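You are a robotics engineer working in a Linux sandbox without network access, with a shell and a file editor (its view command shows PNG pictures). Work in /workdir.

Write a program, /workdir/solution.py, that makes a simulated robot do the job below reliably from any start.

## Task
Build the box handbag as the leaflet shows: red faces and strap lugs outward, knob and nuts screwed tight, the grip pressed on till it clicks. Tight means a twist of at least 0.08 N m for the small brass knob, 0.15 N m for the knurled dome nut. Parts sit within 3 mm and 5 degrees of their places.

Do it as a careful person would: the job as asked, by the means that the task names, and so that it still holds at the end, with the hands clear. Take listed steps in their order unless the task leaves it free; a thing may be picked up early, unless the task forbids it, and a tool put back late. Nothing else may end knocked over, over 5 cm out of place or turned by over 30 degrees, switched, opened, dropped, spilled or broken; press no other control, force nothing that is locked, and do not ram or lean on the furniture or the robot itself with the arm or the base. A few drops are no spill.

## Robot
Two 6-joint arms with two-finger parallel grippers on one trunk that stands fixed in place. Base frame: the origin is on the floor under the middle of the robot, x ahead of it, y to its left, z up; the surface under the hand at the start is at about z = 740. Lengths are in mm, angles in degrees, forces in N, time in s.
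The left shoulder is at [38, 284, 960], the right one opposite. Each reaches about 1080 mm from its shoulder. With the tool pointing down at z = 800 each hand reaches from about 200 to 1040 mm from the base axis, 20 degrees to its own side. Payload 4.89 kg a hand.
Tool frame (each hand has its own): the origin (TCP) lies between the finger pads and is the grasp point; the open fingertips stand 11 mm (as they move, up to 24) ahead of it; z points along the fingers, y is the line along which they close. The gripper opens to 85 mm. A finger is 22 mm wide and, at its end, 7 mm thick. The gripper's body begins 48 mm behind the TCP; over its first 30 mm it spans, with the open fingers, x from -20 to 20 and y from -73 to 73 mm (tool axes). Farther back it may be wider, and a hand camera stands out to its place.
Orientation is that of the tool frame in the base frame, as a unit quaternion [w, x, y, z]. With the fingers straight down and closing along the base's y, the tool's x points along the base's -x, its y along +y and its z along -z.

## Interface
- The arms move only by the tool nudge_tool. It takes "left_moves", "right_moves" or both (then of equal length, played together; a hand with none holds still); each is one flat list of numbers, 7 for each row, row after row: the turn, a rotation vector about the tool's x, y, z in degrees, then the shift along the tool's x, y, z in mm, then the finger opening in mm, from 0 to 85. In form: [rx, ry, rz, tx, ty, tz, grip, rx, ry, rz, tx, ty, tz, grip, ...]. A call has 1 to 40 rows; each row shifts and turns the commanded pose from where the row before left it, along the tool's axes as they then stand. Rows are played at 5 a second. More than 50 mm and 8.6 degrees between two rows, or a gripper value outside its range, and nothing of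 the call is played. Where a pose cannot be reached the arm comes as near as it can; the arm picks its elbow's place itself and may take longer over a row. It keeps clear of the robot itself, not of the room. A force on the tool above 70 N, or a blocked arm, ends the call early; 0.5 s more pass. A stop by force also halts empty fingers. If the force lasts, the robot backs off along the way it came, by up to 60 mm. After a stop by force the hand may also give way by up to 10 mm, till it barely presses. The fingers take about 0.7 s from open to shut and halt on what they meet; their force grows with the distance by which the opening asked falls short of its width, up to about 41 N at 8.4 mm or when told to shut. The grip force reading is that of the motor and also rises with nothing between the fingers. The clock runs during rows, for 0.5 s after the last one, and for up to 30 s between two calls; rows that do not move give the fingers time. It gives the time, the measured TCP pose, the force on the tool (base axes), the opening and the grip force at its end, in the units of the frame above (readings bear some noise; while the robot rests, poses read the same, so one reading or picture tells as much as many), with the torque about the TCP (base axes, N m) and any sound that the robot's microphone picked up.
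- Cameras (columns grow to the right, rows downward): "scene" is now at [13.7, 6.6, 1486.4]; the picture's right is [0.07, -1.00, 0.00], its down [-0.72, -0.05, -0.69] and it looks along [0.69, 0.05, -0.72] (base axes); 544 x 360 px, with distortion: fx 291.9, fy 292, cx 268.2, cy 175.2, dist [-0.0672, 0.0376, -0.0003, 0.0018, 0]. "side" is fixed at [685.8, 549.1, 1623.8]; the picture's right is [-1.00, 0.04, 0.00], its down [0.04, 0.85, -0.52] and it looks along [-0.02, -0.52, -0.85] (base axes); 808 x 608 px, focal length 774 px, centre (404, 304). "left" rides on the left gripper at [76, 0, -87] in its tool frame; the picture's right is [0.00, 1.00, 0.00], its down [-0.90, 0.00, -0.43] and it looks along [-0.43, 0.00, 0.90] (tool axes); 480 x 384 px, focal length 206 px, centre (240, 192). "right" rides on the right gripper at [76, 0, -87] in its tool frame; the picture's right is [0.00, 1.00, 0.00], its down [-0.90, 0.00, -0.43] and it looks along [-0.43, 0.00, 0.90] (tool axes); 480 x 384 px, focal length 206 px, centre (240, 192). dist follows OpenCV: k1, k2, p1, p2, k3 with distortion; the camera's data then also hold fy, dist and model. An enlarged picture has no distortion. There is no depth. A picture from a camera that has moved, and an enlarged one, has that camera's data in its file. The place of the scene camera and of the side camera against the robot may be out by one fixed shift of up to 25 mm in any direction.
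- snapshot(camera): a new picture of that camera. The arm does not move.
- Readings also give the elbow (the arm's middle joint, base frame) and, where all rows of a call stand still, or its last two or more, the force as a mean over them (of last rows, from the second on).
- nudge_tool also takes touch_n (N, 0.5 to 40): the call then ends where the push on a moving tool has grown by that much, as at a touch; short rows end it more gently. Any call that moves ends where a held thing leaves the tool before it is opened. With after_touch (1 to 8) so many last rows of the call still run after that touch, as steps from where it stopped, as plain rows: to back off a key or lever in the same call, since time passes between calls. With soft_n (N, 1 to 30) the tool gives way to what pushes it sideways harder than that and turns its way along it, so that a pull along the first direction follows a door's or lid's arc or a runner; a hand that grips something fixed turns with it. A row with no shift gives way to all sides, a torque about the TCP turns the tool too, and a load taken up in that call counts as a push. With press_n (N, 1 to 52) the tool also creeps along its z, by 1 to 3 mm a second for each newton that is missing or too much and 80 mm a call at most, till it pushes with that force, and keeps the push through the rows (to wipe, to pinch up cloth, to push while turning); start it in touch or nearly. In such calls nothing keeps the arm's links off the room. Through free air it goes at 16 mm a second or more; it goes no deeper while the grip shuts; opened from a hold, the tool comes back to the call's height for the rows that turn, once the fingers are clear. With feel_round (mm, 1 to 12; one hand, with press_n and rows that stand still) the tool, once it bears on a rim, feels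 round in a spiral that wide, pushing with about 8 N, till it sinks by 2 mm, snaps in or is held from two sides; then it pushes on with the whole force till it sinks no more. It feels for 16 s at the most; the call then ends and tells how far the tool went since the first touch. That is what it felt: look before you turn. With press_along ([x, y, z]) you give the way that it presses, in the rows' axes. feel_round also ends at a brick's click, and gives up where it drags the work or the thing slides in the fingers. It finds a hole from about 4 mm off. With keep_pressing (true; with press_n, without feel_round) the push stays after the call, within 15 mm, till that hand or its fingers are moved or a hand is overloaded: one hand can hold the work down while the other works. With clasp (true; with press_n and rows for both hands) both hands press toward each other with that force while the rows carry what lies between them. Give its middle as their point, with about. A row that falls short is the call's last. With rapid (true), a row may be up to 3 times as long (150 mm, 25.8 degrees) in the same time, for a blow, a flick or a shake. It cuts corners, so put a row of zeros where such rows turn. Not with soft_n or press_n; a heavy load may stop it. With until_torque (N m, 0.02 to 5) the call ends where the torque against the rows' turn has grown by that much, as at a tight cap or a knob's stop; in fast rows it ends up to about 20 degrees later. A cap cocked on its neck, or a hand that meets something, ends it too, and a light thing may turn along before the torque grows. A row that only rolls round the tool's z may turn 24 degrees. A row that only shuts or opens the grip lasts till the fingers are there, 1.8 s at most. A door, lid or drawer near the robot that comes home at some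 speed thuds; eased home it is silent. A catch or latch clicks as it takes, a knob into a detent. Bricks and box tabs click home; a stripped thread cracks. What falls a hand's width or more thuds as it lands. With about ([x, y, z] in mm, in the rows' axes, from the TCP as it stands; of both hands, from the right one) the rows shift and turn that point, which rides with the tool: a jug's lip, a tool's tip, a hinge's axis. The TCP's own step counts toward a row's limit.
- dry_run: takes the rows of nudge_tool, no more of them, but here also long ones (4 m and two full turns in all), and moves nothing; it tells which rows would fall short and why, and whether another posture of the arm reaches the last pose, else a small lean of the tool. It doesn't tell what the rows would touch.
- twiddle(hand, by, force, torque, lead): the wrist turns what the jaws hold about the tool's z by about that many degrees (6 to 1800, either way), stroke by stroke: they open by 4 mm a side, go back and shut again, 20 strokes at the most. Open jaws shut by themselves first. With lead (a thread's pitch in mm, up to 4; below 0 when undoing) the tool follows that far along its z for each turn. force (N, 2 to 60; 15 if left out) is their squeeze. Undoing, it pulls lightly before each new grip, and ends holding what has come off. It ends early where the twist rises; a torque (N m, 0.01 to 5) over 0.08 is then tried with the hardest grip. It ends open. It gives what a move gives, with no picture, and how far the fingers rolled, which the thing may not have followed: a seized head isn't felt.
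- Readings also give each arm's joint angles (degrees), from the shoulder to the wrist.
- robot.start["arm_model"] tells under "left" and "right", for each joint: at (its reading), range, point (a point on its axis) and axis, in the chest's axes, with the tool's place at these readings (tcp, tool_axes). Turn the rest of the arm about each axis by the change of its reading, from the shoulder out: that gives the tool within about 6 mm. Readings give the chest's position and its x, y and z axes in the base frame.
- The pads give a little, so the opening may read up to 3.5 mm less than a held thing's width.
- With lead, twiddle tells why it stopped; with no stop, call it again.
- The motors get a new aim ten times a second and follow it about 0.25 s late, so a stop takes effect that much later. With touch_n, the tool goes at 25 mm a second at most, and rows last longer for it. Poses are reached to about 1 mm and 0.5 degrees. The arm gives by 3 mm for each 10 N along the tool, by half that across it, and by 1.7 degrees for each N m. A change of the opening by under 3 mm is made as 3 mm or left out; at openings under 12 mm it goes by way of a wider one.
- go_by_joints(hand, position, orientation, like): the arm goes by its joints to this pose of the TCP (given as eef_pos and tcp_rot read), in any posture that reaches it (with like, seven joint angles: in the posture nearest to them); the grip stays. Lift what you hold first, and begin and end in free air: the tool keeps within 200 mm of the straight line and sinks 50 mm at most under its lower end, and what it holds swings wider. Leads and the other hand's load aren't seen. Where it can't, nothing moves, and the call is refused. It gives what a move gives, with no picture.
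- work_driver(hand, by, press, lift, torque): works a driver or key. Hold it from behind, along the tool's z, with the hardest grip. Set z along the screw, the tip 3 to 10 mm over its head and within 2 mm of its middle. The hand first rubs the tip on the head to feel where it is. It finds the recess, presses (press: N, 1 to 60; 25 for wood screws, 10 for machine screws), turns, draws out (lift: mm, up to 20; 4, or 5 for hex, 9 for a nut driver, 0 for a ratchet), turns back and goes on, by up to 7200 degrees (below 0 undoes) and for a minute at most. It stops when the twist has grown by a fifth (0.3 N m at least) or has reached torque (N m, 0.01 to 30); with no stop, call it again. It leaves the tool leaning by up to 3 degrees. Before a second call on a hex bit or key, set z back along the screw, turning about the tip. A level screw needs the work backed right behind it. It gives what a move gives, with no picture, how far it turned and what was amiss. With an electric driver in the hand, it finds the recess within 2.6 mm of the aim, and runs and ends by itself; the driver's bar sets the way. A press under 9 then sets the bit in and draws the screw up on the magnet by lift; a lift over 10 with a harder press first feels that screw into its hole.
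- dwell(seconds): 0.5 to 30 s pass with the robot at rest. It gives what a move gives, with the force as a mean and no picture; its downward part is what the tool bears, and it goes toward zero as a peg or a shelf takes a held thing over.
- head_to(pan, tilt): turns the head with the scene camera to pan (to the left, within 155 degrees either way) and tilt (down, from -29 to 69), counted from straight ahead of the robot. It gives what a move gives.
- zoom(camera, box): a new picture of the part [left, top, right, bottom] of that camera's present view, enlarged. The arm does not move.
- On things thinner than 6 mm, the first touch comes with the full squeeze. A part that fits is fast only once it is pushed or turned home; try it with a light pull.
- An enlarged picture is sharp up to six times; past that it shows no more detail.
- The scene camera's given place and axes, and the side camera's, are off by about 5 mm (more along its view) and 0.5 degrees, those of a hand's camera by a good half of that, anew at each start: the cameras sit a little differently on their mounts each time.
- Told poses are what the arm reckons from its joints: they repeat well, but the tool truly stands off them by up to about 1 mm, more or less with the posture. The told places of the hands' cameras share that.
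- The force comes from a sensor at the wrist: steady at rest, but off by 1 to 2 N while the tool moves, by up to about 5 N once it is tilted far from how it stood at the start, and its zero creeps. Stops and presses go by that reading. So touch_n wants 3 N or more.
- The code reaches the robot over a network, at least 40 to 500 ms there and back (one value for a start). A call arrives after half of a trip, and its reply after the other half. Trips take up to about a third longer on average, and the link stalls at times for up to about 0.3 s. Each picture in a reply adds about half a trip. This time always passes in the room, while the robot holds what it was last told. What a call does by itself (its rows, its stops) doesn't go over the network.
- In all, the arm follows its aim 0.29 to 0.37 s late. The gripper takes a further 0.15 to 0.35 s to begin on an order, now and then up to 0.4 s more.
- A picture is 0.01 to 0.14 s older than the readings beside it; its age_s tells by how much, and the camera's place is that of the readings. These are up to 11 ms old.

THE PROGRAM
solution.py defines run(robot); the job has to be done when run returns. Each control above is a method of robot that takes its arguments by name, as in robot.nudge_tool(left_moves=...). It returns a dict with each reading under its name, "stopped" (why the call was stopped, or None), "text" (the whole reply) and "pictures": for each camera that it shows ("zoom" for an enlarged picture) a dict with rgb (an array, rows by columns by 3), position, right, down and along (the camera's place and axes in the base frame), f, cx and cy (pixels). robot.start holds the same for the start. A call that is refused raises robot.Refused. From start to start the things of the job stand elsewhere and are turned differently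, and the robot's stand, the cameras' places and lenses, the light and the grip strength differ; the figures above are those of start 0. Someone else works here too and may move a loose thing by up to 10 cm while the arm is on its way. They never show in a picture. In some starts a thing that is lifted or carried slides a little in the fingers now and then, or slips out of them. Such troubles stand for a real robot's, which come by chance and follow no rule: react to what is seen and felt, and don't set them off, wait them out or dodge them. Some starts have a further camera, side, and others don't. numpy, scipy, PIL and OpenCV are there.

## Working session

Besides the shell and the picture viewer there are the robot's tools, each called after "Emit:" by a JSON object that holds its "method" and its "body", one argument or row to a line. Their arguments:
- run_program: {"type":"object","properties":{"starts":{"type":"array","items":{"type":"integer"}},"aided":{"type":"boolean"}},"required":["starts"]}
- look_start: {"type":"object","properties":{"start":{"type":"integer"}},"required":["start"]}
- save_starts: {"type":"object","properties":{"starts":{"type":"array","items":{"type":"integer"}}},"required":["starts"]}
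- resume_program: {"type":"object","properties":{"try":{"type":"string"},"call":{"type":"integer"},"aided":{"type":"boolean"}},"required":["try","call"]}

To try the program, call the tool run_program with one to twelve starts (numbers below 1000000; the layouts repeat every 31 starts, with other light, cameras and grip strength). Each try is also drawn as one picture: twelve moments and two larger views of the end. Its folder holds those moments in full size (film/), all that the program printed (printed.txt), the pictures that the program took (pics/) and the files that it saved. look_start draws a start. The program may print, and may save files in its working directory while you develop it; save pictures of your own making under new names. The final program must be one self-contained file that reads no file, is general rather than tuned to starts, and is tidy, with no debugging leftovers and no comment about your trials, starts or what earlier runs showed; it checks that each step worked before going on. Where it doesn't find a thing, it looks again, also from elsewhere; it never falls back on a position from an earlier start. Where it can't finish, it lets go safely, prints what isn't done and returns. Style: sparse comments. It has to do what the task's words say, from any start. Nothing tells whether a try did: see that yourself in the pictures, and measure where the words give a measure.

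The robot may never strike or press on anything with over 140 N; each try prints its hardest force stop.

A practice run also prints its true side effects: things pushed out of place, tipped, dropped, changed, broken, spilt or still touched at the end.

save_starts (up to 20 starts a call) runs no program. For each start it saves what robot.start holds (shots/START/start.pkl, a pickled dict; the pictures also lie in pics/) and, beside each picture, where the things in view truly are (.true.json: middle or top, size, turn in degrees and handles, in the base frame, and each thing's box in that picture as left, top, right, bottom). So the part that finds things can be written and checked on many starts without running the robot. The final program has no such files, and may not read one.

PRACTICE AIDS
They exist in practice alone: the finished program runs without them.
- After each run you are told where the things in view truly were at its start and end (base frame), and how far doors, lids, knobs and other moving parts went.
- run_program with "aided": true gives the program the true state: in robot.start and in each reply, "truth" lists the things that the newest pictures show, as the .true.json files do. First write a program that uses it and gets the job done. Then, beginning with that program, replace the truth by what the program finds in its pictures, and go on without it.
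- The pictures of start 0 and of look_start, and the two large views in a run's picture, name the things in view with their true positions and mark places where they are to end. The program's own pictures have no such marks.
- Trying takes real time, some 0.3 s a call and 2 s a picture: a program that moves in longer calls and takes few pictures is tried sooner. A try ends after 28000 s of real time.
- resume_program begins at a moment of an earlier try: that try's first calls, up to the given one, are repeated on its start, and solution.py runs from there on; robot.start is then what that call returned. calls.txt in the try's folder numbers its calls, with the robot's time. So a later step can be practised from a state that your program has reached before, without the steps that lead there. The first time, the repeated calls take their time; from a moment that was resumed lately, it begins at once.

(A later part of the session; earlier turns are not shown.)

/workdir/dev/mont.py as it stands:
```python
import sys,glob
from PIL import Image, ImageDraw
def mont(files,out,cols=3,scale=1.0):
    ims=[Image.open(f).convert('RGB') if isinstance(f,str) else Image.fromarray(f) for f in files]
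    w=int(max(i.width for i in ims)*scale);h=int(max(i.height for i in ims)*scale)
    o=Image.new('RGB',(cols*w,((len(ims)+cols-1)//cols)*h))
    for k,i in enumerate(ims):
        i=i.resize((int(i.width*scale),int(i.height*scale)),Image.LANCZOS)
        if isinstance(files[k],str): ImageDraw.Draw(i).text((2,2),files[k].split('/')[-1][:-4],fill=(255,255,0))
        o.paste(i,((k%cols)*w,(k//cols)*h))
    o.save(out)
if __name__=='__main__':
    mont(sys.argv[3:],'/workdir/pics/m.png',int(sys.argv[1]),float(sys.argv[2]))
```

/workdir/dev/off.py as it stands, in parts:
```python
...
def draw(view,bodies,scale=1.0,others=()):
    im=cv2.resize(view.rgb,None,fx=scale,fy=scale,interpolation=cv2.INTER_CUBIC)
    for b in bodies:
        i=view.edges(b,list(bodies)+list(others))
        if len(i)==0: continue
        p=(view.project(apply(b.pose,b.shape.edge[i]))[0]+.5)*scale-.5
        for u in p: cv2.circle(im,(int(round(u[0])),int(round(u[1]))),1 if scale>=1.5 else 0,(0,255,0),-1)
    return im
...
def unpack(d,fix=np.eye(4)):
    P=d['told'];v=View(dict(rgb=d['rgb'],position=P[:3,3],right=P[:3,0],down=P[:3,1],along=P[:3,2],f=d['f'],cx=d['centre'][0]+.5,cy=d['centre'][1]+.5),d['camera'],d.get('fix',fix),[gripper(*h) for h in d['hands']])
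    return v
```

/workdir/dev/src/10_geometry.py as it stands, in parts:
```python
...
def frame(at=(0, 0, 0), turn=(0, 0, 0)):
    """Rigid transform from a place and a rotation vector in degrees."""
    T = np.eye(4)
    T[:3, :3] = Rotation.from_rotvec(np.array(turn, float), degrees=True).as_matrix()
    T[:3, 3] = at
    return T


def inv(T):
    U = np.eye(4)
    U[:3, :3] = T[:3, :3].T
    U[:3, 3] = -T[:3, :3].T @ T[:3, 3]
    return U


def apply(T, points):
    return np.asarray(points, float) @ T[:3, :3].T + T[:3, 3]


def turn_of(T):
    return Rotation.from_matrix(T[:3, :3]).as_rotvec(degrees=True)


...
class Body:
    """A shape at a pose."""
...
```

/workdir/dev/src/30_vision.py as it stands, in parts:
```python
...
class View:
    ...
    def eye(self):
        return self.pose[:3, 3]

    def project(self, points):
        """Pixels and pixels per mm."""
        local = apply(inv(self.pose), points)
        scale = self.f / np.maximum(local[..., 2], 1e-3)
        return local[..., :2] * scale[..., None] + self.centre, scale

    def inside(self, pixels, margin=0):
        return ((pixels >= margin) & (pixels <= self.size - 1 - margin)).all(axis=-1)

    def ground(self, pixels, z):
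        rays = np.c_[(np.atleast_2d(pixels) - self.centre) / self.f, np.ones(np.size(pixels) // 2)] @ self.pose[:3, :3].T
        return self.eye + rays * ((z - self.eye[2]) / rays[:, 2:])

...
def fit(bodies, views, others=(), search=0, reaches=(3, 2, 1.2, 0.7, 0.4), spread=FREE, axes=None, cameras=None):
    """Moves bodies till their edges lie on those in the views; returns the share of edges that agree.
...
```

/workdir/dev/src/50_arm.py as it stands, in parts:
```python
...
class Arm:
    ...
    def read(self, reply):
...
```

```bash
cd /workdir && cat dev/src/30_vision.py dev/src/50_arm.py dev/off.py dev/e2.py dev/build.py
```

```text
# ---------------------------------------------------------------- pictures

class View:
    """An enlarged picture. `fix` is the correction of its camera's told pose; `hands` are the grippers in it."""

    def __init__(self, picture, camera, fix=np.eye(4), hands=()):
        self.camera, self.fix, self.hands = camera, fix, list(hands)
        self.told = camera_pose(picture)
        self.f, self.centre = picture['f'], np.array([picture['cx'], picture['cy']]) - 0.5
        self.rgb = picture['rgb']
        self.size = np.array(self.rgb.shape[1::-1])
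        self.tone = cv2.GaussianBlur(np.sqrt(self.rgb.astype(np.float32) + 4) * 16, (0, 0), 0.8)
        self.classes = None

    @property
    def pose(self):
        return self.told @ self.fix

    @property
    def eye(self):
        return self.pose[:3, 3]

    def project(self, points):
        """Pixels and pixels per mm."""
        local = apply(inv(self.pose), points)
        scale = self.f / np.maximum(local[..., 2], 1e-3)
        return local[..., :2] * scale[..., None] + self.centre, scale

    def inside(self, pixels, margin=0):
        return ((pixels >= margin) & (pixels <= self.size - 1 - margin)).all(axis=-1)

    def ground(self, pixels, z):
        rays = np.c_[(np.atleast_2d(pixels) - self.centre) / self.f, np.ones(np.size(pixels) // 2)] @ self.pose[:3, :3].T
        return self.eye + rays * ((z - self.eye[2]) / rays[:, 2:])

    def unhidden(self, body, points, others):
        """Which points on a body's surface show in the picture."""
        free = self.inside(self.project(points)[0], 3)
        for other, grow in [(body, -0.15)] + [(b, -0.15) for b in others if b is not body] + [(b, 0.6) for b in self.hands]:
            if free.any():
                free[free] = ~other.hides(self.eye, points[free], grow)
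        return free

    def edges(self, body, others):
        """Indices of the body's edge samples that show."""
        shape = body.shape
        sight = unit(apply(inv(body.pose), self.eye) - shape.edge)
        a, b = (sight * shape.left).sum(axis=1), (sight * shape.right).sum(axis=1)
        shown = ((a > 0) != (b > 0)) | (shape.sharp & (np.minimum(a, b) > 0.1))
        index = np.flatnonzero(shown & (np.abs((sight * shape.tangent).sum(axis=1)) < 0.97))
        return index[self.unhidden(body, apply(body.pose, shape.edge[index]), others)]

    def trace(self, body, index):
        points = apply(body.pose, body.shape.edge[index])
        pixels, scale = self.project(points)
        along = unit(self.project(points + 0.1 * body.shape.tangent[index] @ body.pose[:3, :3].T)[0] - pixels)
        return points, pixels, scale, along, along[:, ::-1] * [1, -1]

    def slide(self, body, index, reach):
        """Like match, but all the edge samples shift together to where the most edges lie."""
        points, pixels, scale, _, across = self.trace(body, index)
        stride = max(1.0, reach * scale.mean() / 12)
        smooth = cv2.GaussianBlur(self.tone, (0, 0), 0.5 * stride)
        slopes = [cv2.Sobel(smooth, cv2.CV_32F, *d, scale=stride / 4) for d in ((1, 0), (0, 1))]
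        steps = np.arange(-12, 13) * reach * scale.mean() / 12
        shifts = np.array(list(itertools.product(steps, steps)))
        some = slice(None, None, 1 + len(index) // 300)
        places = (pixels[some, None] + shifts).astype(np.float32)
        slope = sum(cv2.remap(s, places, None, cv2.INTER_LINEAR) * across[some, k, None, None] for k, s in enumerate(slopes))
        slope = (slope ** 2).sum(axis=2)
        score = body.shape.length[index][some] @ (slope / (slope + 20.0 ** 2))
        best = shifts[(score * (1 - 0.1 * (shifts ** 2).sum(axis=1) / steps[0] ** 2)).argmax()]
        return points, across, across @ best / scale, np.ones(len(index)), np.full(len(index), 2.0)

    def match(self, body, index, reach):
        """For edge samples: their direction across in the picture, and how far (mm) the likeliest edge lies that way."""
        points, pixels, scale, along, across = self.trace(body, index)
        span = max(reach * scale.mean(), 1.2)
        stride = max(1.0, span / 8)
        steps = np.arange(-np.ceil(2 * span / stride) - 2, np.ceil(2 * span / stride) + 3) * stride
        line = pixels[:, None] + steps[:, None] * across[:, None]
        profile = sum(cv2.remap(self.tone, (line + k * along[:, None]).astype(np.float32), None, cv2.INTER_LINEAR,
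                                borderMode=cv2.BORDER_REPLICATE) for k in (-2, 0, 2)) / 3
        slope = np.linalg.norm(profile[:, 2:] - profile[:, :-2], axis=2)
        before, peak, after = slope[:, :-2], slope[:, 1:-1], slope[:, 2:]
        where = steps[2:-2] + stride * 0.5 * (after - before) / np.maximum(2 * peak - before - after, 1e-3)
        strength = np.where((peak >= before) & (peak > after), peak ** 2 / (peak ** 2 + 12.0 ** 2), 0)
        best = (strength * peak ** 0.3 * np.exp(-0.5 * (where / span) ** 2)).argmax(axis=1)
        rows = np.arange(len(index))
        strength = strength[rows, best]
        return points, across, np.where(strength > 0, where[rows, best], 0) / scale, strength, span / scale


def camera_pose(picture):
    T = frame(picture['position'])
    T[:3, :3] = Rotation.from_matrix(np.array([picture['right'], picture['down'], picture['along']]).T).as_matrix()
    return T


def twist_rows(push, points, T):
    """How shifts (mm) and turns (degrees) of frame T, in its own axes, move points along the directions `push`."""
    return np.c_[push @ T[:3, :3], np.radians(np.cross(points - T[:3, 3], push)) @ T[:3, :3]]


FREE = (30, 30, 30, 20, 20, 20)


def fit(bodies, views, others=(), search=0, reaches=(3, 2, 1.2, 0.7, 0.4), spread=FREE, axes=None, cameras=None):
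    """Moves bodies till their edges lie on those in the views; returns the share of edges that agree.

    It first searches `search` mm round, then matches edges within `reaches`.
    `spread` is how far each body may be off (mm, degrees) in the frame `axes`, else about its own middle.
    `cameras` names the cameras whose mounts are fitted too, each with its spread."""
    cameras = cameras or {}
    scene = list(others) + [b for b in bodies if b not in others]
    spreads = list(np.broadcast_to(spread, (len(bodies), 6))) + list(cameras.values())
    prior = 1 / np.concatenate(spreads) ** 2
    moved = np.zeros(len(prior))
    agree = total = 0.0
    stages = [(View.slide, search), (View.slide, search / 2)] * bool(search) + [(View.match, r) for r in reaches]
    for measure, reach in stages:
        shown = [(i, view, view.edges(body, scene)) for i, body in enumerate(bodies) for view in views]
        for _ in range(2 if measure is View.match else 1):
            H, g = np.diag(prior), -prior * moved
            agree = total = 0.0
            pivots = [axes if axes is not None else b.pose @ frame(b.shape.middle) for b in bodies]
            for i, view, index in shown:
                if len(index) < 8:
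                    continue
                points, across, off, strength, span = measure(view, bodies[i], index, reach)
                local = apply(inv(view.pose), points)
                push = np.c_[across, -(across * local[:, :2]).sum(axis=1) / local[:, 2]] @ view.pose[:3, :3].T
                J = np.zeros((len(index), len(prior)))
                J[:, 6 * i:6 * i + 6] = twist_rows(push, points, pivots[i])
                if view.camera in cameras:
                    k = 6 * (len(bodies) + list(cameras).index(view.camera))
                    J[:, k:k + 6] = -twist_rows(push, points, view.pose)
                length = bodies[i].shape.length[index]
                weight = 0.25 * length * strength / (span ** 2 * 0.35 + off ** 2)
                H, g = H + J.T @ (J * weight[:, None]), g + J.T @ (weight * off)
                agree += (length * np.minimum(1, 2 * strength) * np.exp(-0.5 * (off / span) ** 2)).sum()
                total += length.sum()
            step = np.linalg.solve(H, g)
            moved += step
            step = step.reshape(-1, 6)
            for body, pivot, s in zip(bodies, pivots, step):
                body.pose = rigid(pivot @ frame(s[:3], s[3:]) @ inv(pivot) @ body.pose)
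            for camera, s in zip(cameras, step[len(bodies):]):
                for view in views:
                    if view.camera == camera:
                        view.fix = view.fix @ frame(s[:3], s[3:])
    return agree / (total + 10)


# ---------------------------------------------------------------- the arms

DOWN = frame(turn=(0, 180, 0))


class Trouble(Exception):
    """A step did not go as it should."""


def pointing(at, yaw=0.0, lean=(0, 0, 0)):
    """Tool pose with the fingers down, turned about the vertical and then leaned about its own axes."""
    return frame(at, (0, 0, yaw)) @ DOWN @ frame(turn=lean)


def raised(T, height):
    return frame((0, 0, height)) @ T


def aim(picture, points, margin):
    """Zoom box of a camera round the points, as far as they are in its view."""
    local = apply(inv(picture['pose']), points)
    local = local[local[:, 2] > 20]
    size = np.array(picture['size'], float)
    if not len(local):
        return [0, 0, int(size[0]), int(size[1])]
    pixels, pad = local[:, :2] / local[:, 2:] * picture['f'] + picture['centre'], margin * picture['f'] / local[:, 2:]
    low, high = np.clip((pixels - pad).min(axis=0), 0, size), np.clip((pixels + pad).max(axis=0), 0, size)
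    half = size / 2 * np.clip(((high - low) / size).max(), 1 / 6, 1)
    middle = np.clip((low + high) / 2, half, size - half)
    return [int(round(v)) for v in (*(middle - half), *(middle + half))]


def lens(picture):
    return {'pose': camera_pose(picture), 'f': picture['f'], 'centre': (picture['cx'], picture['cy']),
            'size': picture['rgb'].shape[1::-1]}


class Arm:
    def __init__(self, robot, name):
        self.robot, self.name = robot, name
        self.side = 1 if name == 'left' else -1
        start, model = robot.start, robot.start['arm_model'][name]
        chest = frame(start['chest position'])
        chest[:3, :3] = np.array(start['chest axes']).T
        self.moving = [i for i, (low, high) in enumerate(model['range']) if high > low]
        self.zero, self.range = np.array(model['at'])[self.moving], np.array(model['range'])[self.moving]
        self.pivots = apply(chest, model['point'])[self.moving]
        self.axes = unit(np.array(model['axis'])[self.moving] @ chest[:3, :3].T)
        tool = frame(model['tcp'])
        tool[:3, :3] = np.array(model['tool_axes']).T
        self.tool_at_zero = rigid(chest @ tool)
        self.read(start)
        self.pose[:3, :3] = self.tool_at_zero[:3, :3]
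        self.lens = lens(start['pictures'][name])
        self.mount, self.fix = inv(self.pose) @ self.lens['pose'], np.eye(4)
        self.asked = 85.0

    def read(self, reply):
        w, x, y, z = reply[self.name + '_tcp_rot']
        self.pose = frame(reply[self.name + '_eef_pos'], Rotation.from_quat([x, y, z, w]).as_rotvec(degrees=True))
        self.joints = np.array(reply[self.name + '_joint angles'])[self.moving]
        self.opening = reply[self.name + '_width']
        self.force = np.array(reply[self.name + '_wrist_force'])
        self.torque = np.array(reply[self.name + '_wrist_torque'])
        self.stopped, self.said = reply['stopped'], reply['text']

    def forward(self, joints):
        """Tool pose, and a point on and the direction of each joint's axis."""
        turns = Rotation.from_rotvec(self.axes * (joints - self.zero)[:, None], degrees=True).as_matrix()
        T, pivots, axes = np.eye(4), [], []
        for pivot, axis, turn in zip(self.pivots, self.axes, turns):
            pivots.append(T[:3, :3] @ pivot + T[:3, 3])
            axes.append(T[:3, :3] @ axis)
            step = np.eye(4)
            step[:3, :3], step[:3, 3] = turn, pivot - turn @ pivot
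            T = T @ step
        return T @ self.tool_at_zero, np.array(pivots), np.array(axes)

    def solve(self, goal, seed=None):
        """Joint angles for a pose in the arm's usual posture, or None where it is not well within reach."""
        joints = np.array(self.zero if seed is None else seed, float)
        for _ in range(40):
            T, pivots, axes = self.forward(joints)
            roll = turn_of(inv(T) @ goal)[2]
            if abs(roll) > 20:
                joints[5] += roll * np.sign(axes[5] @ T[:3, 2])
                continue
            error = np.r_[goal[:3, 3] - T[:3, 3], 300 * np.radians(turn_of(goal @ inv(T)))]
            if np.abs(error).max() < 0.3:
                joints[5] = (joints[5] + 180) % 360 - 180
                room = np.minimum(joints - self.range[:, 0], self.range[:, 1] - joints)
                return joints if (room > (3, 3, 10, 3, 3, 3)).all() and 20 < joints[4] < 160 else None
            J = np.r_[np.cross(axes, T[:3, 3] - pivots).T, 300 * axes.T]
            step = np.degrees(np.linalg.solve(J.T @ J + 30 * np.eye(6), J.T @ error))
            joints += step / max(1, np.abs(step).max() / 20)
            joints[2] = max(joints[2], 4)
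        return None

    def between(self, start, goal, step, turn):
        """Poses along the straight way, rolling the way round that the last joint allows."""
        roll = 0.0
        if gap(start, goal)[1] > 8:
            ends = [self.solve(T, self.joints) for T in (start, goal)]
            if ends[0] is not None and ends[1] is not None:
                roll = (ends[1][5] - ends[0][5]) * np.sign(self.axes[5] @ self.tool_at_zero[:3, 2])
        swing, shift = turn_of(inv(start) @ goal @ frame(turn=(0, 0, -roll))), goal[:3, 3] - start[:3, 3]
        count = int(np.ceil(max(np.linalg.norm(shift) / step, np.linalg.norm(swing + roll * Z) / turn, 1)))
        return [frame(t * shift) @ start @ frame(turn=t * swing) @ frame(turn=t * roll * Z)
                for t in np.arange(1, count + 1) / count]

    def play(self, rows, **options):
        """Plays rows of (turn, shift) in the tool's axes; True unless something stopped them."""
        for k in range(0, len(rows), 40):
            flat = [float(v) for row in rows[k:k + 40] for v in (*row, self.asked)]
            self.read(self.robot.nudge_tool(**{self.name + '_moves': flat}, **options))
            if self.stopped:
                return False
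        return True

    def move(self, *goals, step=40.0, turn=7.5, rest=2, **options):
        poses = [self.pose]
        for goal in goals:
            poses += self.between(poses[-1], goal, step, turn)
        steps = [inv(a) @ b for a, b in zip(poses, poses[1:])]
        return self.play([(*turn_of(s), *s[:3, 3]) for s in steps] + [(0,) * 6] * rest, **options)

    def go(self, *goals, step=40.0):
        """Moves through free air and makes sure that it arrived."""
        for _ in range(3):
            if not self.move(*goals, step=step):
                raise Trouble(f'the {self.name} hand was stopped on its way')
            distance, turn = gap(self.pose, goals[-1])
            if distance < 2 and turn < 0.8:
                return
            goals = goals[-1:]
        raise Trouble(f'the {self.name} hand did not get where it should')

    def fingers(self, opening):
        self.asked = float(np.clip(opening, 0, 85))
        self.play([(0,) * 6] * 3)

    def hand(self):
        return gripper(self.pose, self.opening)

    def zoom(self, window):
        picture = self.robot.zoom(camera=self.name, box=window)['pictures']['zoom']
        self.pose = rigid(camera_pose(picture) @ inv(self.mount))
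        return View(picture, self.name, self.fix, [self.hand()])

    def look(self, points, margin=10.0):
        return self.zoom(aim({**self.lens, 'pose': self.pose @ self.mount @ self.fix}, points, margin))

    def sweep(self):
        """All that the camera sees beside the gripper, in four enlarged pictures."""
        width, height = self.lens['size']
        return [self.zoom([x, y, x + width // 2, y + height // 2]) for y in (0, height // 3) for x in (0, width // 2)]


import sys,glob,pickle,json,os
sys.path.insert(0,'/workdir/dev')
from mont import mont
for f in sorted(glob.glob('/workdir/dev/src/*.py')):
    exec(compile(open(f).read(),f,'exec'))
def draw(view,bodies,scale=1.0,others=()):
    im=cv2.resize(view.rgb,None,fx=scale,fy=scale,interpolation=cv2.INTER_CUBIC)
    for b in bodies:
        i=view.edges(b,list(bodies)+list(others))
        if len(i)==0: continue
        p=(view.project(apply(b.pose,b.shape.edge[i]))[0]+.5)*scale-.5
        for u in p: cv2.circle(im,(int(round(u[0])),int(round(u[1]))),1 if scale>=1.5 else 0,(0,255,0),-1)
    return im
def tool(p):
    T=frame(p['tcp'][0]);T[:3,:3]=p['tcp'][1];return T
def unpack(d,fix=np.eye(4)):
    P=d['told'];v=View(dict(rgb=d['rgb'],position=P[:3,3],right=P[:3,0],down=P[:3,1],along=P[:3,2],f=d['f'],cx=d['centre'][0]+.5,cy=d['centre'][1]+.5),d['camera'],d.get('fix',fix),[gripper(*h) for h in d['hands']])
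    return v
import pickle
def pack(v): return dict(rgb=v.rgb,told=v.told,f=v.f,centre=v.centre,camera=v.camera,hands=[(h.pose,2*np.abs(h.shape.solids[4].points[:,1]).min()) for h in v.hands])
def run(robot):
    out=dict(truth=robot.start['truth'],start=[],scene=[],left=[],right=[],cal_left=[],cal_right=[])
    T=out['truth']
    lugs=[t['centre'] for t in T if t['name']=='divider' or t['name']=='cream divider'][0]
    bag=np.array([lugs[0]-25,lugs[1]-250,749.])
    out['bag']=bag
    A={n:Arm(robot,n) for n in('left','right')}
    for n,a in A.items():
        out['start'].append(pack(a.zoom([0,0,480,384])))
    for n,a in A.items(): a.go(pointing((420,a.side*450,1100)))
    L=lens(robot.start['pictures']['scene'])
    def scene(box): return pack(View(robot.zoom(camera='scene',box=box)['pictures']['zoom'],'scene'))
    out['scene'].append(scene([0,0,*L['size']]))
    for y in(-290,0,290): out['scene'].append(scene(aim(L,bag+box((-270,180),(y-160,y+160),(0,)),10)))
    for n,a in A.items():
        for P in (pointing(bag+(-130,a.side*190,310)),pointing(bag+(-10,a.side*260,300),-a.side*75)):
            if a.solve(P) is None: print('unreachable',n,P[:3,3]);continue
            a.go(P);out[n]+=[pack(v) for v in a.sweep()]
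        tgt=bag+(0,a.side*88,0)
        for yaw,lean in ((-a.side*90,(0,0,0)),(0,(0,-25,0)),(0,(0,12,0)),(a.side*90,(0,0,0)),(a.side*150,(0,0,0)),(a.side*60,(a.side*25,0,0))):
            P=pointing(tgt+(0,0,60),yaw,lean)@frame((-35,0,-135))
            if a.solve(P) is None: print('unreachable',n,yaw,lean);continue
            a.go(P)
            out['cal_'+n]+=[pack(a.look(tgt+box((-40,40),(-40,40),(0,133)),5)),pack(a.look(bag+box((-60,60),(-130,130),(0,)),5))]
        a.go(pointing((420,a.side*450,1100)))
    pickle.dump(out,open('data.pkl','wb'))
import sys,glob
src=''.join(open(f).read() for f in sorted(glob.glob('/workdir/dev/src/*.py')))
extra=''.join(open('/workdir/dev/'+f).read() for f in sys.argv[1:])
open('/workdir/solution.py','w').write(src.rstrip()+'\n'+('\n\n'+extra if extra else ''))
```

View /workdir/start0/pics/000_scene.png

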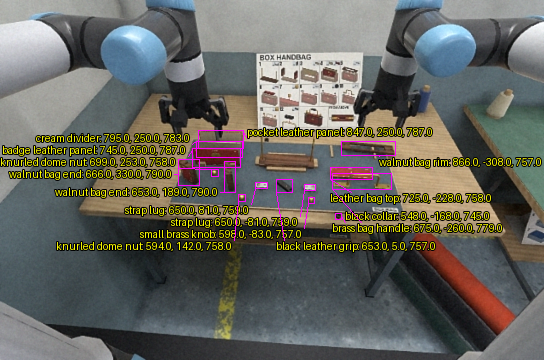

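View /workdir/start0/pics/000_side.png

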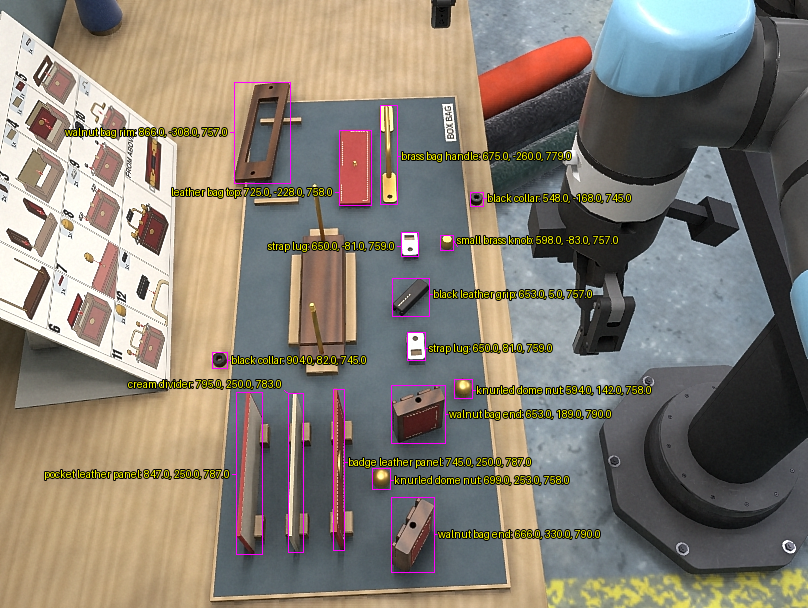

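```bash
cd /workdir && cat dev/t_cal.py dev/mont.py dev/ortho.py; ls shots/0 shots/0/pics; python3 -c "
import json
for t in json.load(open('shots/0/pics/000_scene.true.json')) if isinstance(json.load(open('shots/0/pics/000_scene.true.json')),list) else [json.load(open('shots/0/pics/000_scene.true.json'))]: print(t)
"
```

```text
exec(open('/workdir/dev/off.py').read())
import time
np.set_printoptions(suppress=True,precision=2,linewidth=150)
for f in sorted(glob.glob('/workdir/runs/00[89]_*/data.pkl')):
    d=pickle.load(open(f,'rb'))
    for h in('left','right'):
        res=[]
        for k in range(2):
            V=[unpack(x) for x in d['cal_'+h]]
            off=np.random.default_rng(k).normal(size=3)*(4,4,1.5)
            S=[Body(n,frame(d['bag']+off,(0,0,90+off[0]/4))) for n in('board','base')]
            t=time.time()
            s=fit(S,V,search=12,reaches=(2.5,1.5,1,.6,.4,.3),spread=(20,20,5,.3,.3,5),cameras={h:(4,4,4,.4,.4,.4)})
            print(f.split('/')[-2],h,round(s,2),V[0].fix[:3,3],turn_of(V[0].fix),'board',S[0].pose[:3,3]-d['bag'],'base',S[1].pose[:3,3]-d['bag'],turn_of(frame(turn=(0,0,-90))@S[1].pose),round(time.time()-t,1))
import sys,glob
from PIL import Image, ImageDraw
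def mont(files,out,cols=3,scale=1.0):
    ims=[Image.open(f).convert('RGB') if isinstance(f,str) else Image.fromarray(f) for f in files]
    w=int(max(i.width for i in ims)*scale);h=int(max(i.height for i in ims)*scale)
    o=Image.new('RGB',(cols*w,((len(ims)+cols-1)//cols)*h))
    for k,i in enumerate(ims):
        i=i.resize((int(i.width*scale),int(i.height*scale)),Image.LANCZOS)
        if isinstance(files[k],str): ImageDraw.Draw(i).text((2,2),files[k].split('/')[-1][:-4],fill=(255,255,0))
        o.paste(i,((k%cols)*w,(k//cols)*h))
    o.save(out)
if __name__=='__main__':
    mont(sys.argv[3:],'/workdir/pics/m.png',int(sys.argv[1]),float(sys.argv[2]))
import numpy as np, cv2, pickle
from scipy.spatial.transform import Rotation as Rot
def proj(pic,P):
    v=(P-pic['position'])@np.array([pic['right'],pic['down'],pic['along']]).T
    return np.stack([pic['cx']+pic['f']*v[...,0]/v[...,2],pic['cy']+pic['f']*v[...,1]/v[...,2]],-1)
def ortho(pic,O,ex,ey,w,h,s=8,step=5):
    a=(np.arange(int(w*s))+.5)/s-w/2;b=(np.arange(int(h*s))+.5)/s-h/2
    P=np.array(O,float)+a[None,:,None]*np.array(ex)+b[:,None,None]*np.array(ey)
    u=(proj(pic,P)-.5).astype(np.float32)
    im=cv2.remap(pic['rgb'],u[...,0],u[...,1],cv2.INTER_CUBIC)
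    im=(255*(im/255.)**.7).astype(np.uint8)
    o=im.copy()
    for k in range(-200,200,step):
        x=int((k+w/2)*s);y=int((k+h/2)*s)
        cv2.line(o,(x,0),(x,9999),(0,255,255),1);cv2.line(o,(0,y),(9999,y),(0,255,255),1)
    im=cv2.addWeighted(im,.75,o,.25,0)
    for k in range(-200,200,2*step):
        x=int((k+w/2)*s);y=int((k+h/2)*s)
        cv2.putText(im,str(k),(x-8,10),0,.35,(255,255,0));cv2.putText(im,str(k),(0,y+4),0,.35,(255,255,0))
    return im
def ax(a): return np.array([np.cos(np.radians(a)),np.sin(np.radians(a)),0])
shots/0:
pics
start.pkl

shots/0/pics:
000_left.json
000_left.png
000_left.true.json
000_right.json
000_right.png
000_right.true.json
000_scene.json
000_scene.png
000_scene.true.json
000_side.json
000_side.png
000_side.true.json
{'time_s': 0.0, 'things': [{'name': 'walnut bag end', 'centre': [653.0, 189.0, 790.0], 'size': [20.0, 58.0, 82.0], 'yaw': 109.0, 'tilt': 0, 'foot_top_z': [749.0, 831.0], 'box': [224, 161, 235, 192]}, {'name': 'walnut bag end', 'centre': [666.0, 330.0, 790.0], 'size': [20.0, 58.0, 82.0], 'yaw': 149.0, 'tilt': 0, 'foot_top_z': [749.0, 831.0], 'box': [178, 159, 199, 185]}, {'name': 'badge leather panel', 'centre': [745.0, 250.0, 787.0], 'size': [164.0, 6.0, 76.0], 'yaw': -90.0, 'tilt': 2, 'foot_top_z': [749.0, 826.0], 'box': [192, 148, 240, 167]}, {'name': 'cream divider', 'centre': [795.0, 250.0, 783.0], 'size': [164.0, 4.0, 68.0], 'yaw': -90.0, 'tilt': 0, 'foot_top_z': [749.0, 817.0], 'box': [196, 141, 242, 157]}, {'name': 'pocket leather panel', 'centre': [847.0, 250.0, 787.0], 'size': [164.0, 6.0, 76.0], 'yaw': 90.0, 'tilt': 2, 'foot_top_z': [749.0, 826.0], 'box': [198, 130, 243, 148]}, {'name': 'walnut bag rim', 'centre': [866.0, -308.0, 757.0], 'size': [196.0, 58.0, 8.0], 'yaw': -96.0, 'tilt': 11, 'foot_top_z':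 [746.0, 769.0], 'box': [341, 141, 395, 155]}, {'name': 'leather bag top', 'centre': [725.0, -228.0, 758.0], 'size': [144.0, 46.0, 18.0], 'yaw': 89.0, 'tilt': 0, 'foot_top_z': [749.0, 767.0], 'box': [330, 167, 372, 179]}, {'name': 'strap lug', 'centre': [650.0, 81.0, 759.0], 'size': [39.0, 22.0, 4.0], 'yaw': 90.0, 'tilt': 0, 'foot_top_z': [757.0, 761.0], 'box': [255, 182, 267, 188]}, {'name': 'black collar', 'centre': [904.0, 82.0, 745.0], 'size': [18.0, 17.0, 10.0], 'yaw': -178.0, 'tilt': 0, 'foot_top_z': [740.0, 750.0]}, {'name': 'strap lug', 'centre': [650.0, -81.0, 759.0], 'size': [39.0, 22.0, 4.0], 'yaw': -90.0, 'tilt': 0, 'foot_top_z': [757.0, 761.0], 'box': [304, 184, 315, 190]}, {'name': 'black collar', 'centre': [548.0, -168.0, 745.0], 'size': [18.0, 17.0, 10.0], 'yaw': -53.0, 'tilt': 0, 'foot_top_z': [740.0, 750.0], 'box': [335, 213, 341, 219]}, {'name': 'brass bag handle', 'centre': [675.0, -260.0, 779.0], 'size': [196.0, 20.0, 61.0], 'yaw': -90.0, 'tilt': 0, 'foot_top_z': [749.0, 810.0], 'box': [332, 173, 391, 189]}, {'name': 'small brass knob', 'centre': [598.0, -83.0, 757.0], 'size': [18.0, 17.0, 16.0], 'yaw': 180.0, 'tilt': 0, 'foot_top_z': [749.0, 765.0], 'box': [308, 197, 314, 203]}, {'name': 'black leather grip', 'centre': [653.0, 5.0, 757.0], 'size': [56.0, 18.0, 16.0], 'yaw': -133.0, 'tilt': 0, 'foot_top_z': [749.0, 765.0], 'box': [276, 179, 292, 192]}, {'name': 'knurled dome nut', 'centre': [699.0, 253.0, 758.0], 'size': [21.0, 20.0, 19.0], 'yaw': -90.0, 'tilt': 0, 'foot_top_z': [749.0, 768.0], 'box': [211, 169, 218, 176]}, {'name': 'knurled dome nut', 'centre': [594.0, 142.0, 758.0], 'size': [21.0, 20.0, 19.0], 'yaw': 178.0, 'tilt': 0, 'foot_top_z': [749.0, 768.0], 'box': [238, 194, 245, 201]}]}
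```

```bash
cd /workdir && cat > /tmp/a.py <<'E'
exec(open('/workdir/dev/off.py').read())
d=pickle.load(open('/workdir/runs/008_start0/data.pkl','rb'))
ims=[d['scene'][2]['rgb'],d['start'][0]['rgb'],d['start'][1]['rgb']]+[x['rgb'] for x in d['left'][:4]]+[x['rgb'] for x in d['right'][:2]]
print([i.shape for i in ims])
mont(ims,'/workdir/pics/m.png',3,0.8)
import pickle
s=pickle.load(open('/workdir/shots/0/start.pkl','rb'))
print(s['arm_model']['left'])
print(s.keys())
E
python3 /tmp/a.py
```

```text
[(358, 544, 3), (384, 480, 3), (384, 480, 3), (384, 480, 3), (384, 480, 3), (384, 480, 3), (384, 480, 3), (384, 480, 3), (384, 480, 3)]
{'at': [9.19, 0.2, 0.0, 99.76, 99.97, 90.0, 9.19], 'range': [[-170.0, 170.0], [-95.0, 112.0], [0.0, 0.0], [2.0, 164.0], [-66.0, 273.0], [-170.0, 170.0], [-175.0, 175.0]], 'point': [[60.0, 420.0, 0.0], [38.0, 283.8, 0.0], [38.0, 283.8, 0.0], [60.4, 412.8, 425.0], [441.5, 351.2, 357.2], [421.2, 225.8, 357.2], [520.0, 209.9, 257.2]], 'axis': [[0.0, 0.0, -1.0], [0.1597, 0.9872, 0.0], [0.0, 0.0, 0.0], [0.1597, 0.9872, 0.0], [-0.1597, -0.9872, 0.0], [0.9872, -0.1597, 0.0001], [-0.0001, 0.0, 1.0]], 'slides': [False, False, False, False, False, False, False], 'tcp': [520.0, 209.9, 115.1], 'tool_axes': [[-1.0, -0.0001, -0.0001], [-0.0001, 1.0, 0.0], [0.0001, 0.0, -1.0]]}
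dict_keys(['stopped', 'text', 'clock', 'left_eef_pos', 'left_tcp_rot', 'left_wrist_force', 'left_wrist_torque', 'left_width', 'left_finger_force', 'left_joint angles', 'left_elbow', 'right_eef_pos', 'right_tcp_rot', 'right_wrist_force', 'right_wrist_torque', 'right_width', 'right_finger_force', 'right_joint angles', 'right_elbow', 'chest position', 'chest axes', 'head pan, tilt', 'pictures', 'arm_model'])
```

View /workdir/pics/m.png

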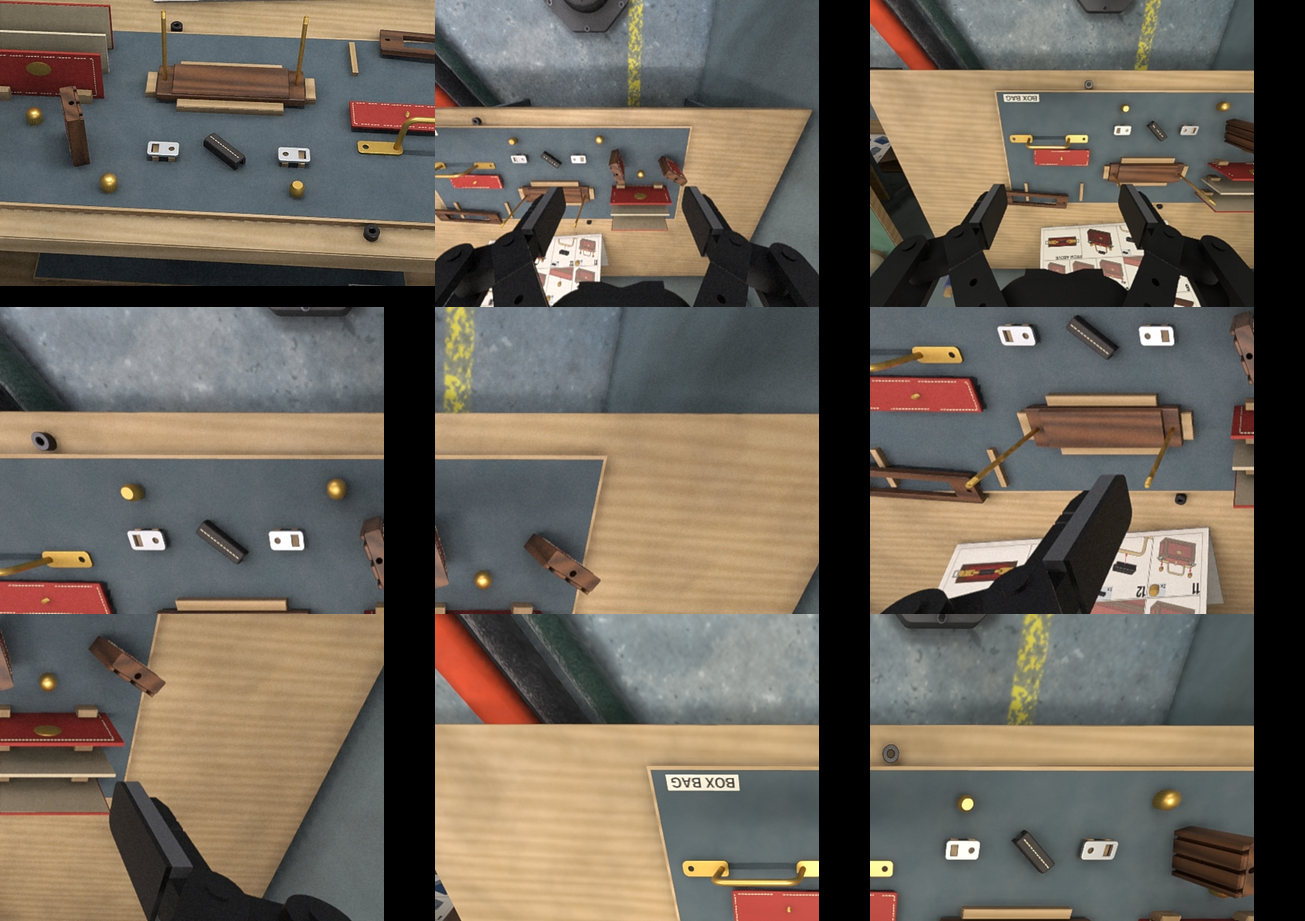

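```bash
cd /workdir && cat > /tmp/a.py <<'E'
exec(open('/workdir/dev/off.py').read())
ims=[]
for s in (0,4,13):
    d=pickle.load(open(f'/workdir/runs/008_start{s}/data.pkl','rb'))
    ims.append(d['scene'][0]['rgb'][:260,80:480])
mont(ims,'/workdir/pics/m.png',2,1.8)
E
python3 /tmp/a.py
```

```text
(no output)
```

View /workdir/pics/m.png

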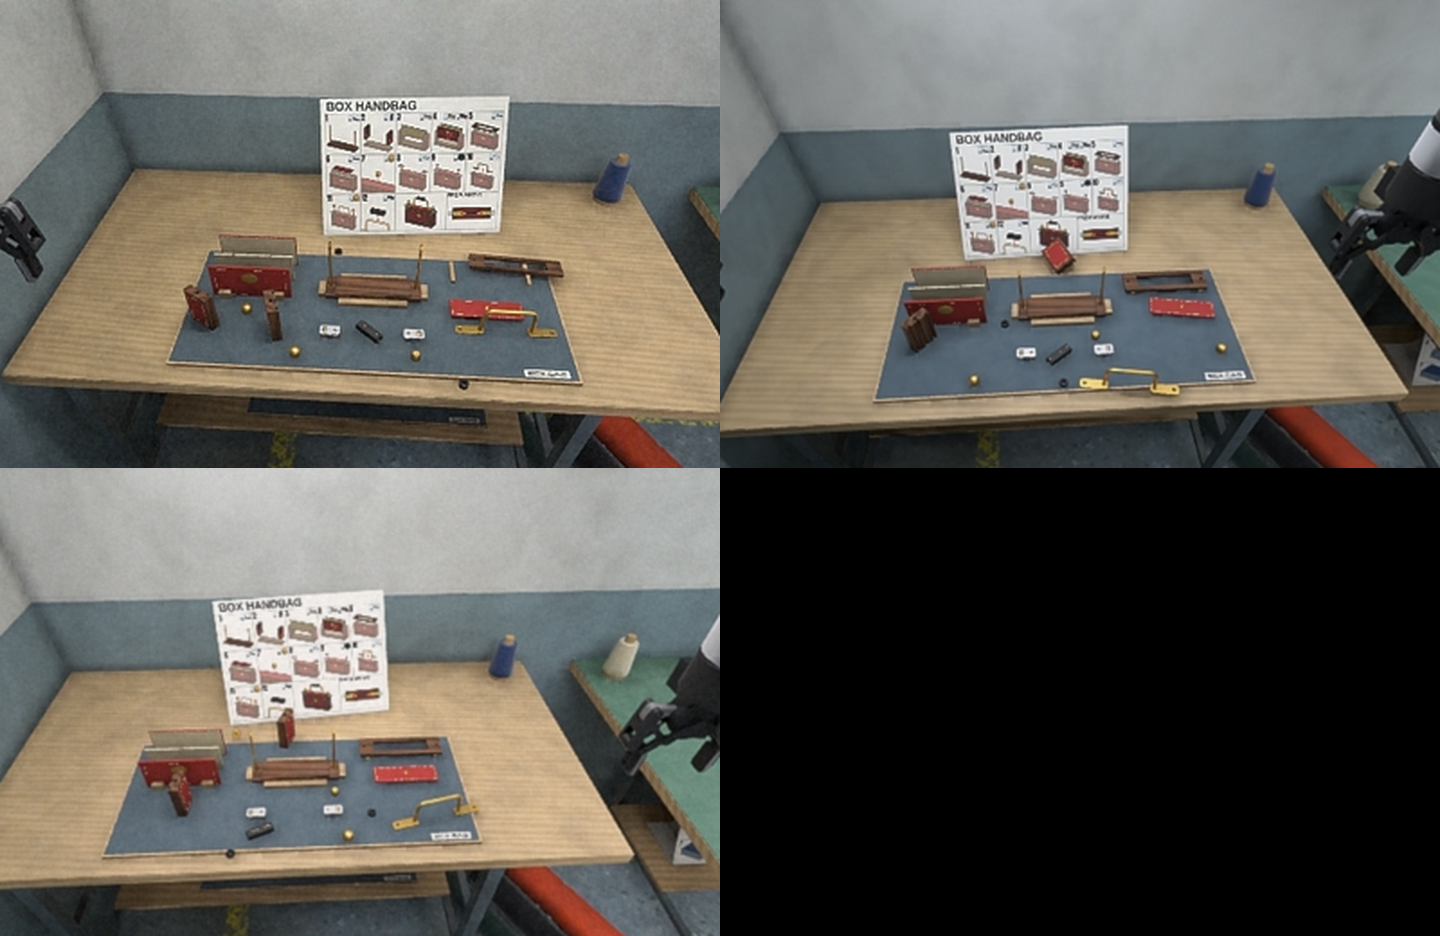

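```bash
cd /workdir && cat > /tmp/a.py <<'E'
exec(open('/workdir/dev/off.py').read())
from scipy.optimize import least_squares
np.set_printoptions(suppress=True,precision=2,linewidth=150)
C={0:[(320,99),(509,96),(500,233),(324,234)],4:[(229,126),(408,125),(408,251),(245,259)],13:[(212,131),(383,122),(388,241),(231,256)]}
VV={};BG={}
for s in C:
    d=pickle.load(open(f'/workdir/runs/008_start{s}/data.pkl','rb'))
    V=[unpack(x) for x in d['scene']]
    S=[Body(n,frame(d['bag'],(0,0,90))) for n in('board','base')]
    r=fit(S,V,search=30,reaches=(8,5,3,2,1.2),spread=(.001,)*6,cameras={'scene':(15,15,15,.5,.5,.5)})
    print(s,r,V[0].fix[:3,3],turn_of(V[0].fix))
    VV[s]=V;BG[s]=d['bag']
def res(p):
    W,H,lean,z0=p[:4];o=[]
    for k,s in enumerate(C):
        x,y,yaw=p[4+3*k:7+3*k]
        P=apply(frame((x,y,740+z0),(0,0,yaw))@frame(turn=(0,lean,0)),[(0,W/2,H),(0,-W/2,H),(0,-W/2,0),(0,W/2,0)])
        o.append(VV[s][0].project(P)[0]-((np.array(C[s])+.5)/1.8-.5+(80,0)))
    return np.r_[np.ravel(o),z0*0.1]
r=least_squares(res,[400,300,20,0]+[900,0,0]*3)
print(r.x,np.abs(r.fun).max(),BG)
v=VV[0][3];
print([ (apply(inv(frame(BG[0],(0,0,90))),VV[0][2].ground(np.array(p)/.8,749+8))) for p in [(352,42),(356,70)]])
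mont([draw(VV[4][3],[Body(n,frame(BG[4],(0,0,90))) for n in('board','base')],1.5)],'/workdir/pics/m.png',1,1)
E
python3 /tmp/a.py
```

```text
0 0.7529142307099387 [ -2.41   7.14 -17.84] [ 0.12 -0.42  0.26]
4 0.7518855835426086 [  2.   -18.34 -11.12] [-0.03 -0.04 -0.28]
13 0.7393450585018724 [ 16.52 -11.91  -4.72] [-0.13 -0.34 -0.12]
[425.11 307.11  30.98  -0.16 988.05 -89.21   4.54 876.28 -22.81   0.39 996.02  15.95   5.43] 1.8724960616370936 {0: array([770.,   0., 749.]), 4: array([670., -50., 749.]), 13: array([770.,  50., 749.])}
[array([[-170.7 , -102.61,    8.  ]]), array([[-171.39,  -43.6 ,    8.  ]])]
```

View /workdir/pics/m.png

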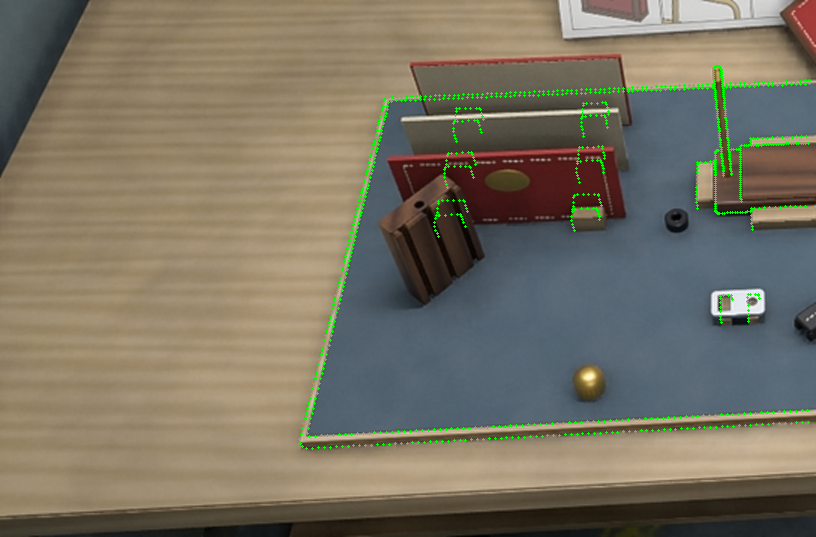

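```bash
cd /workdir && df -h . | tail -1; ls runs/008_start0 runs/008_start0/pics | head -30; cat runs/008_start0/calls.txt | head -8; du -sh runs/008_start0; cat > /tmp/a.py <<'E'
exec(open('/workdir/dev/off.py').read())
import time
d=pickle.load(open(f'/workdir/runs/008_start0/data.pkl','rb'))
from ortho import ortho
ims=[]
for k in ('cal_left','left'):
  for x in d[k]:
    v=unpack(x,frame((1.7,-3.9,2.7)))
    for P,side in (((745,250,787),-1),((847,250,787),1)):
        px,s=v.project(np.array([P]))
        if v.inside(px,20)[0] and (v.eye[0]-P[0])*side>40: print(k,side,s,v.eye)
E
python3 /tmp/a.py; ls runs/003_start0/pics | wc -l; ls pics
```

```text
/dev/vda        252G  1.7G   80G   3% /
runs/008_start0:
calls.txt
data.pkl
film
film.png
pics
printed.txt
solution.py

runs/008_start0/pics:
000_left.json
000_left.png
000_right.json
000_right.png
000_scene.json
000_scene.png
000_side.json
000_side.png
001_zoom.json
001_zoom.png
002_zoom.json
002_zoom.png
006_zoom.json
006_zoom.png
007_zoom.json
007_zoom.png
008_zoom.json
008_zoom.png
009_zoom.json
009_zoom.png
1 0.1 s zoom
2 0.3 s zoom
3 2.9 s nudge_tool
4 5.7 s nudge_tool
5 5.8 s zoom
6 6.0 s zoom
7 6.2 s zoom
8 6.3 s zoom
42M	runs/008_start0
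left -1 [1.03121028] [ 561.44343638  192.79294233 1141.18046675]
26
all.png
leaf.png
m.png
m1.png
```

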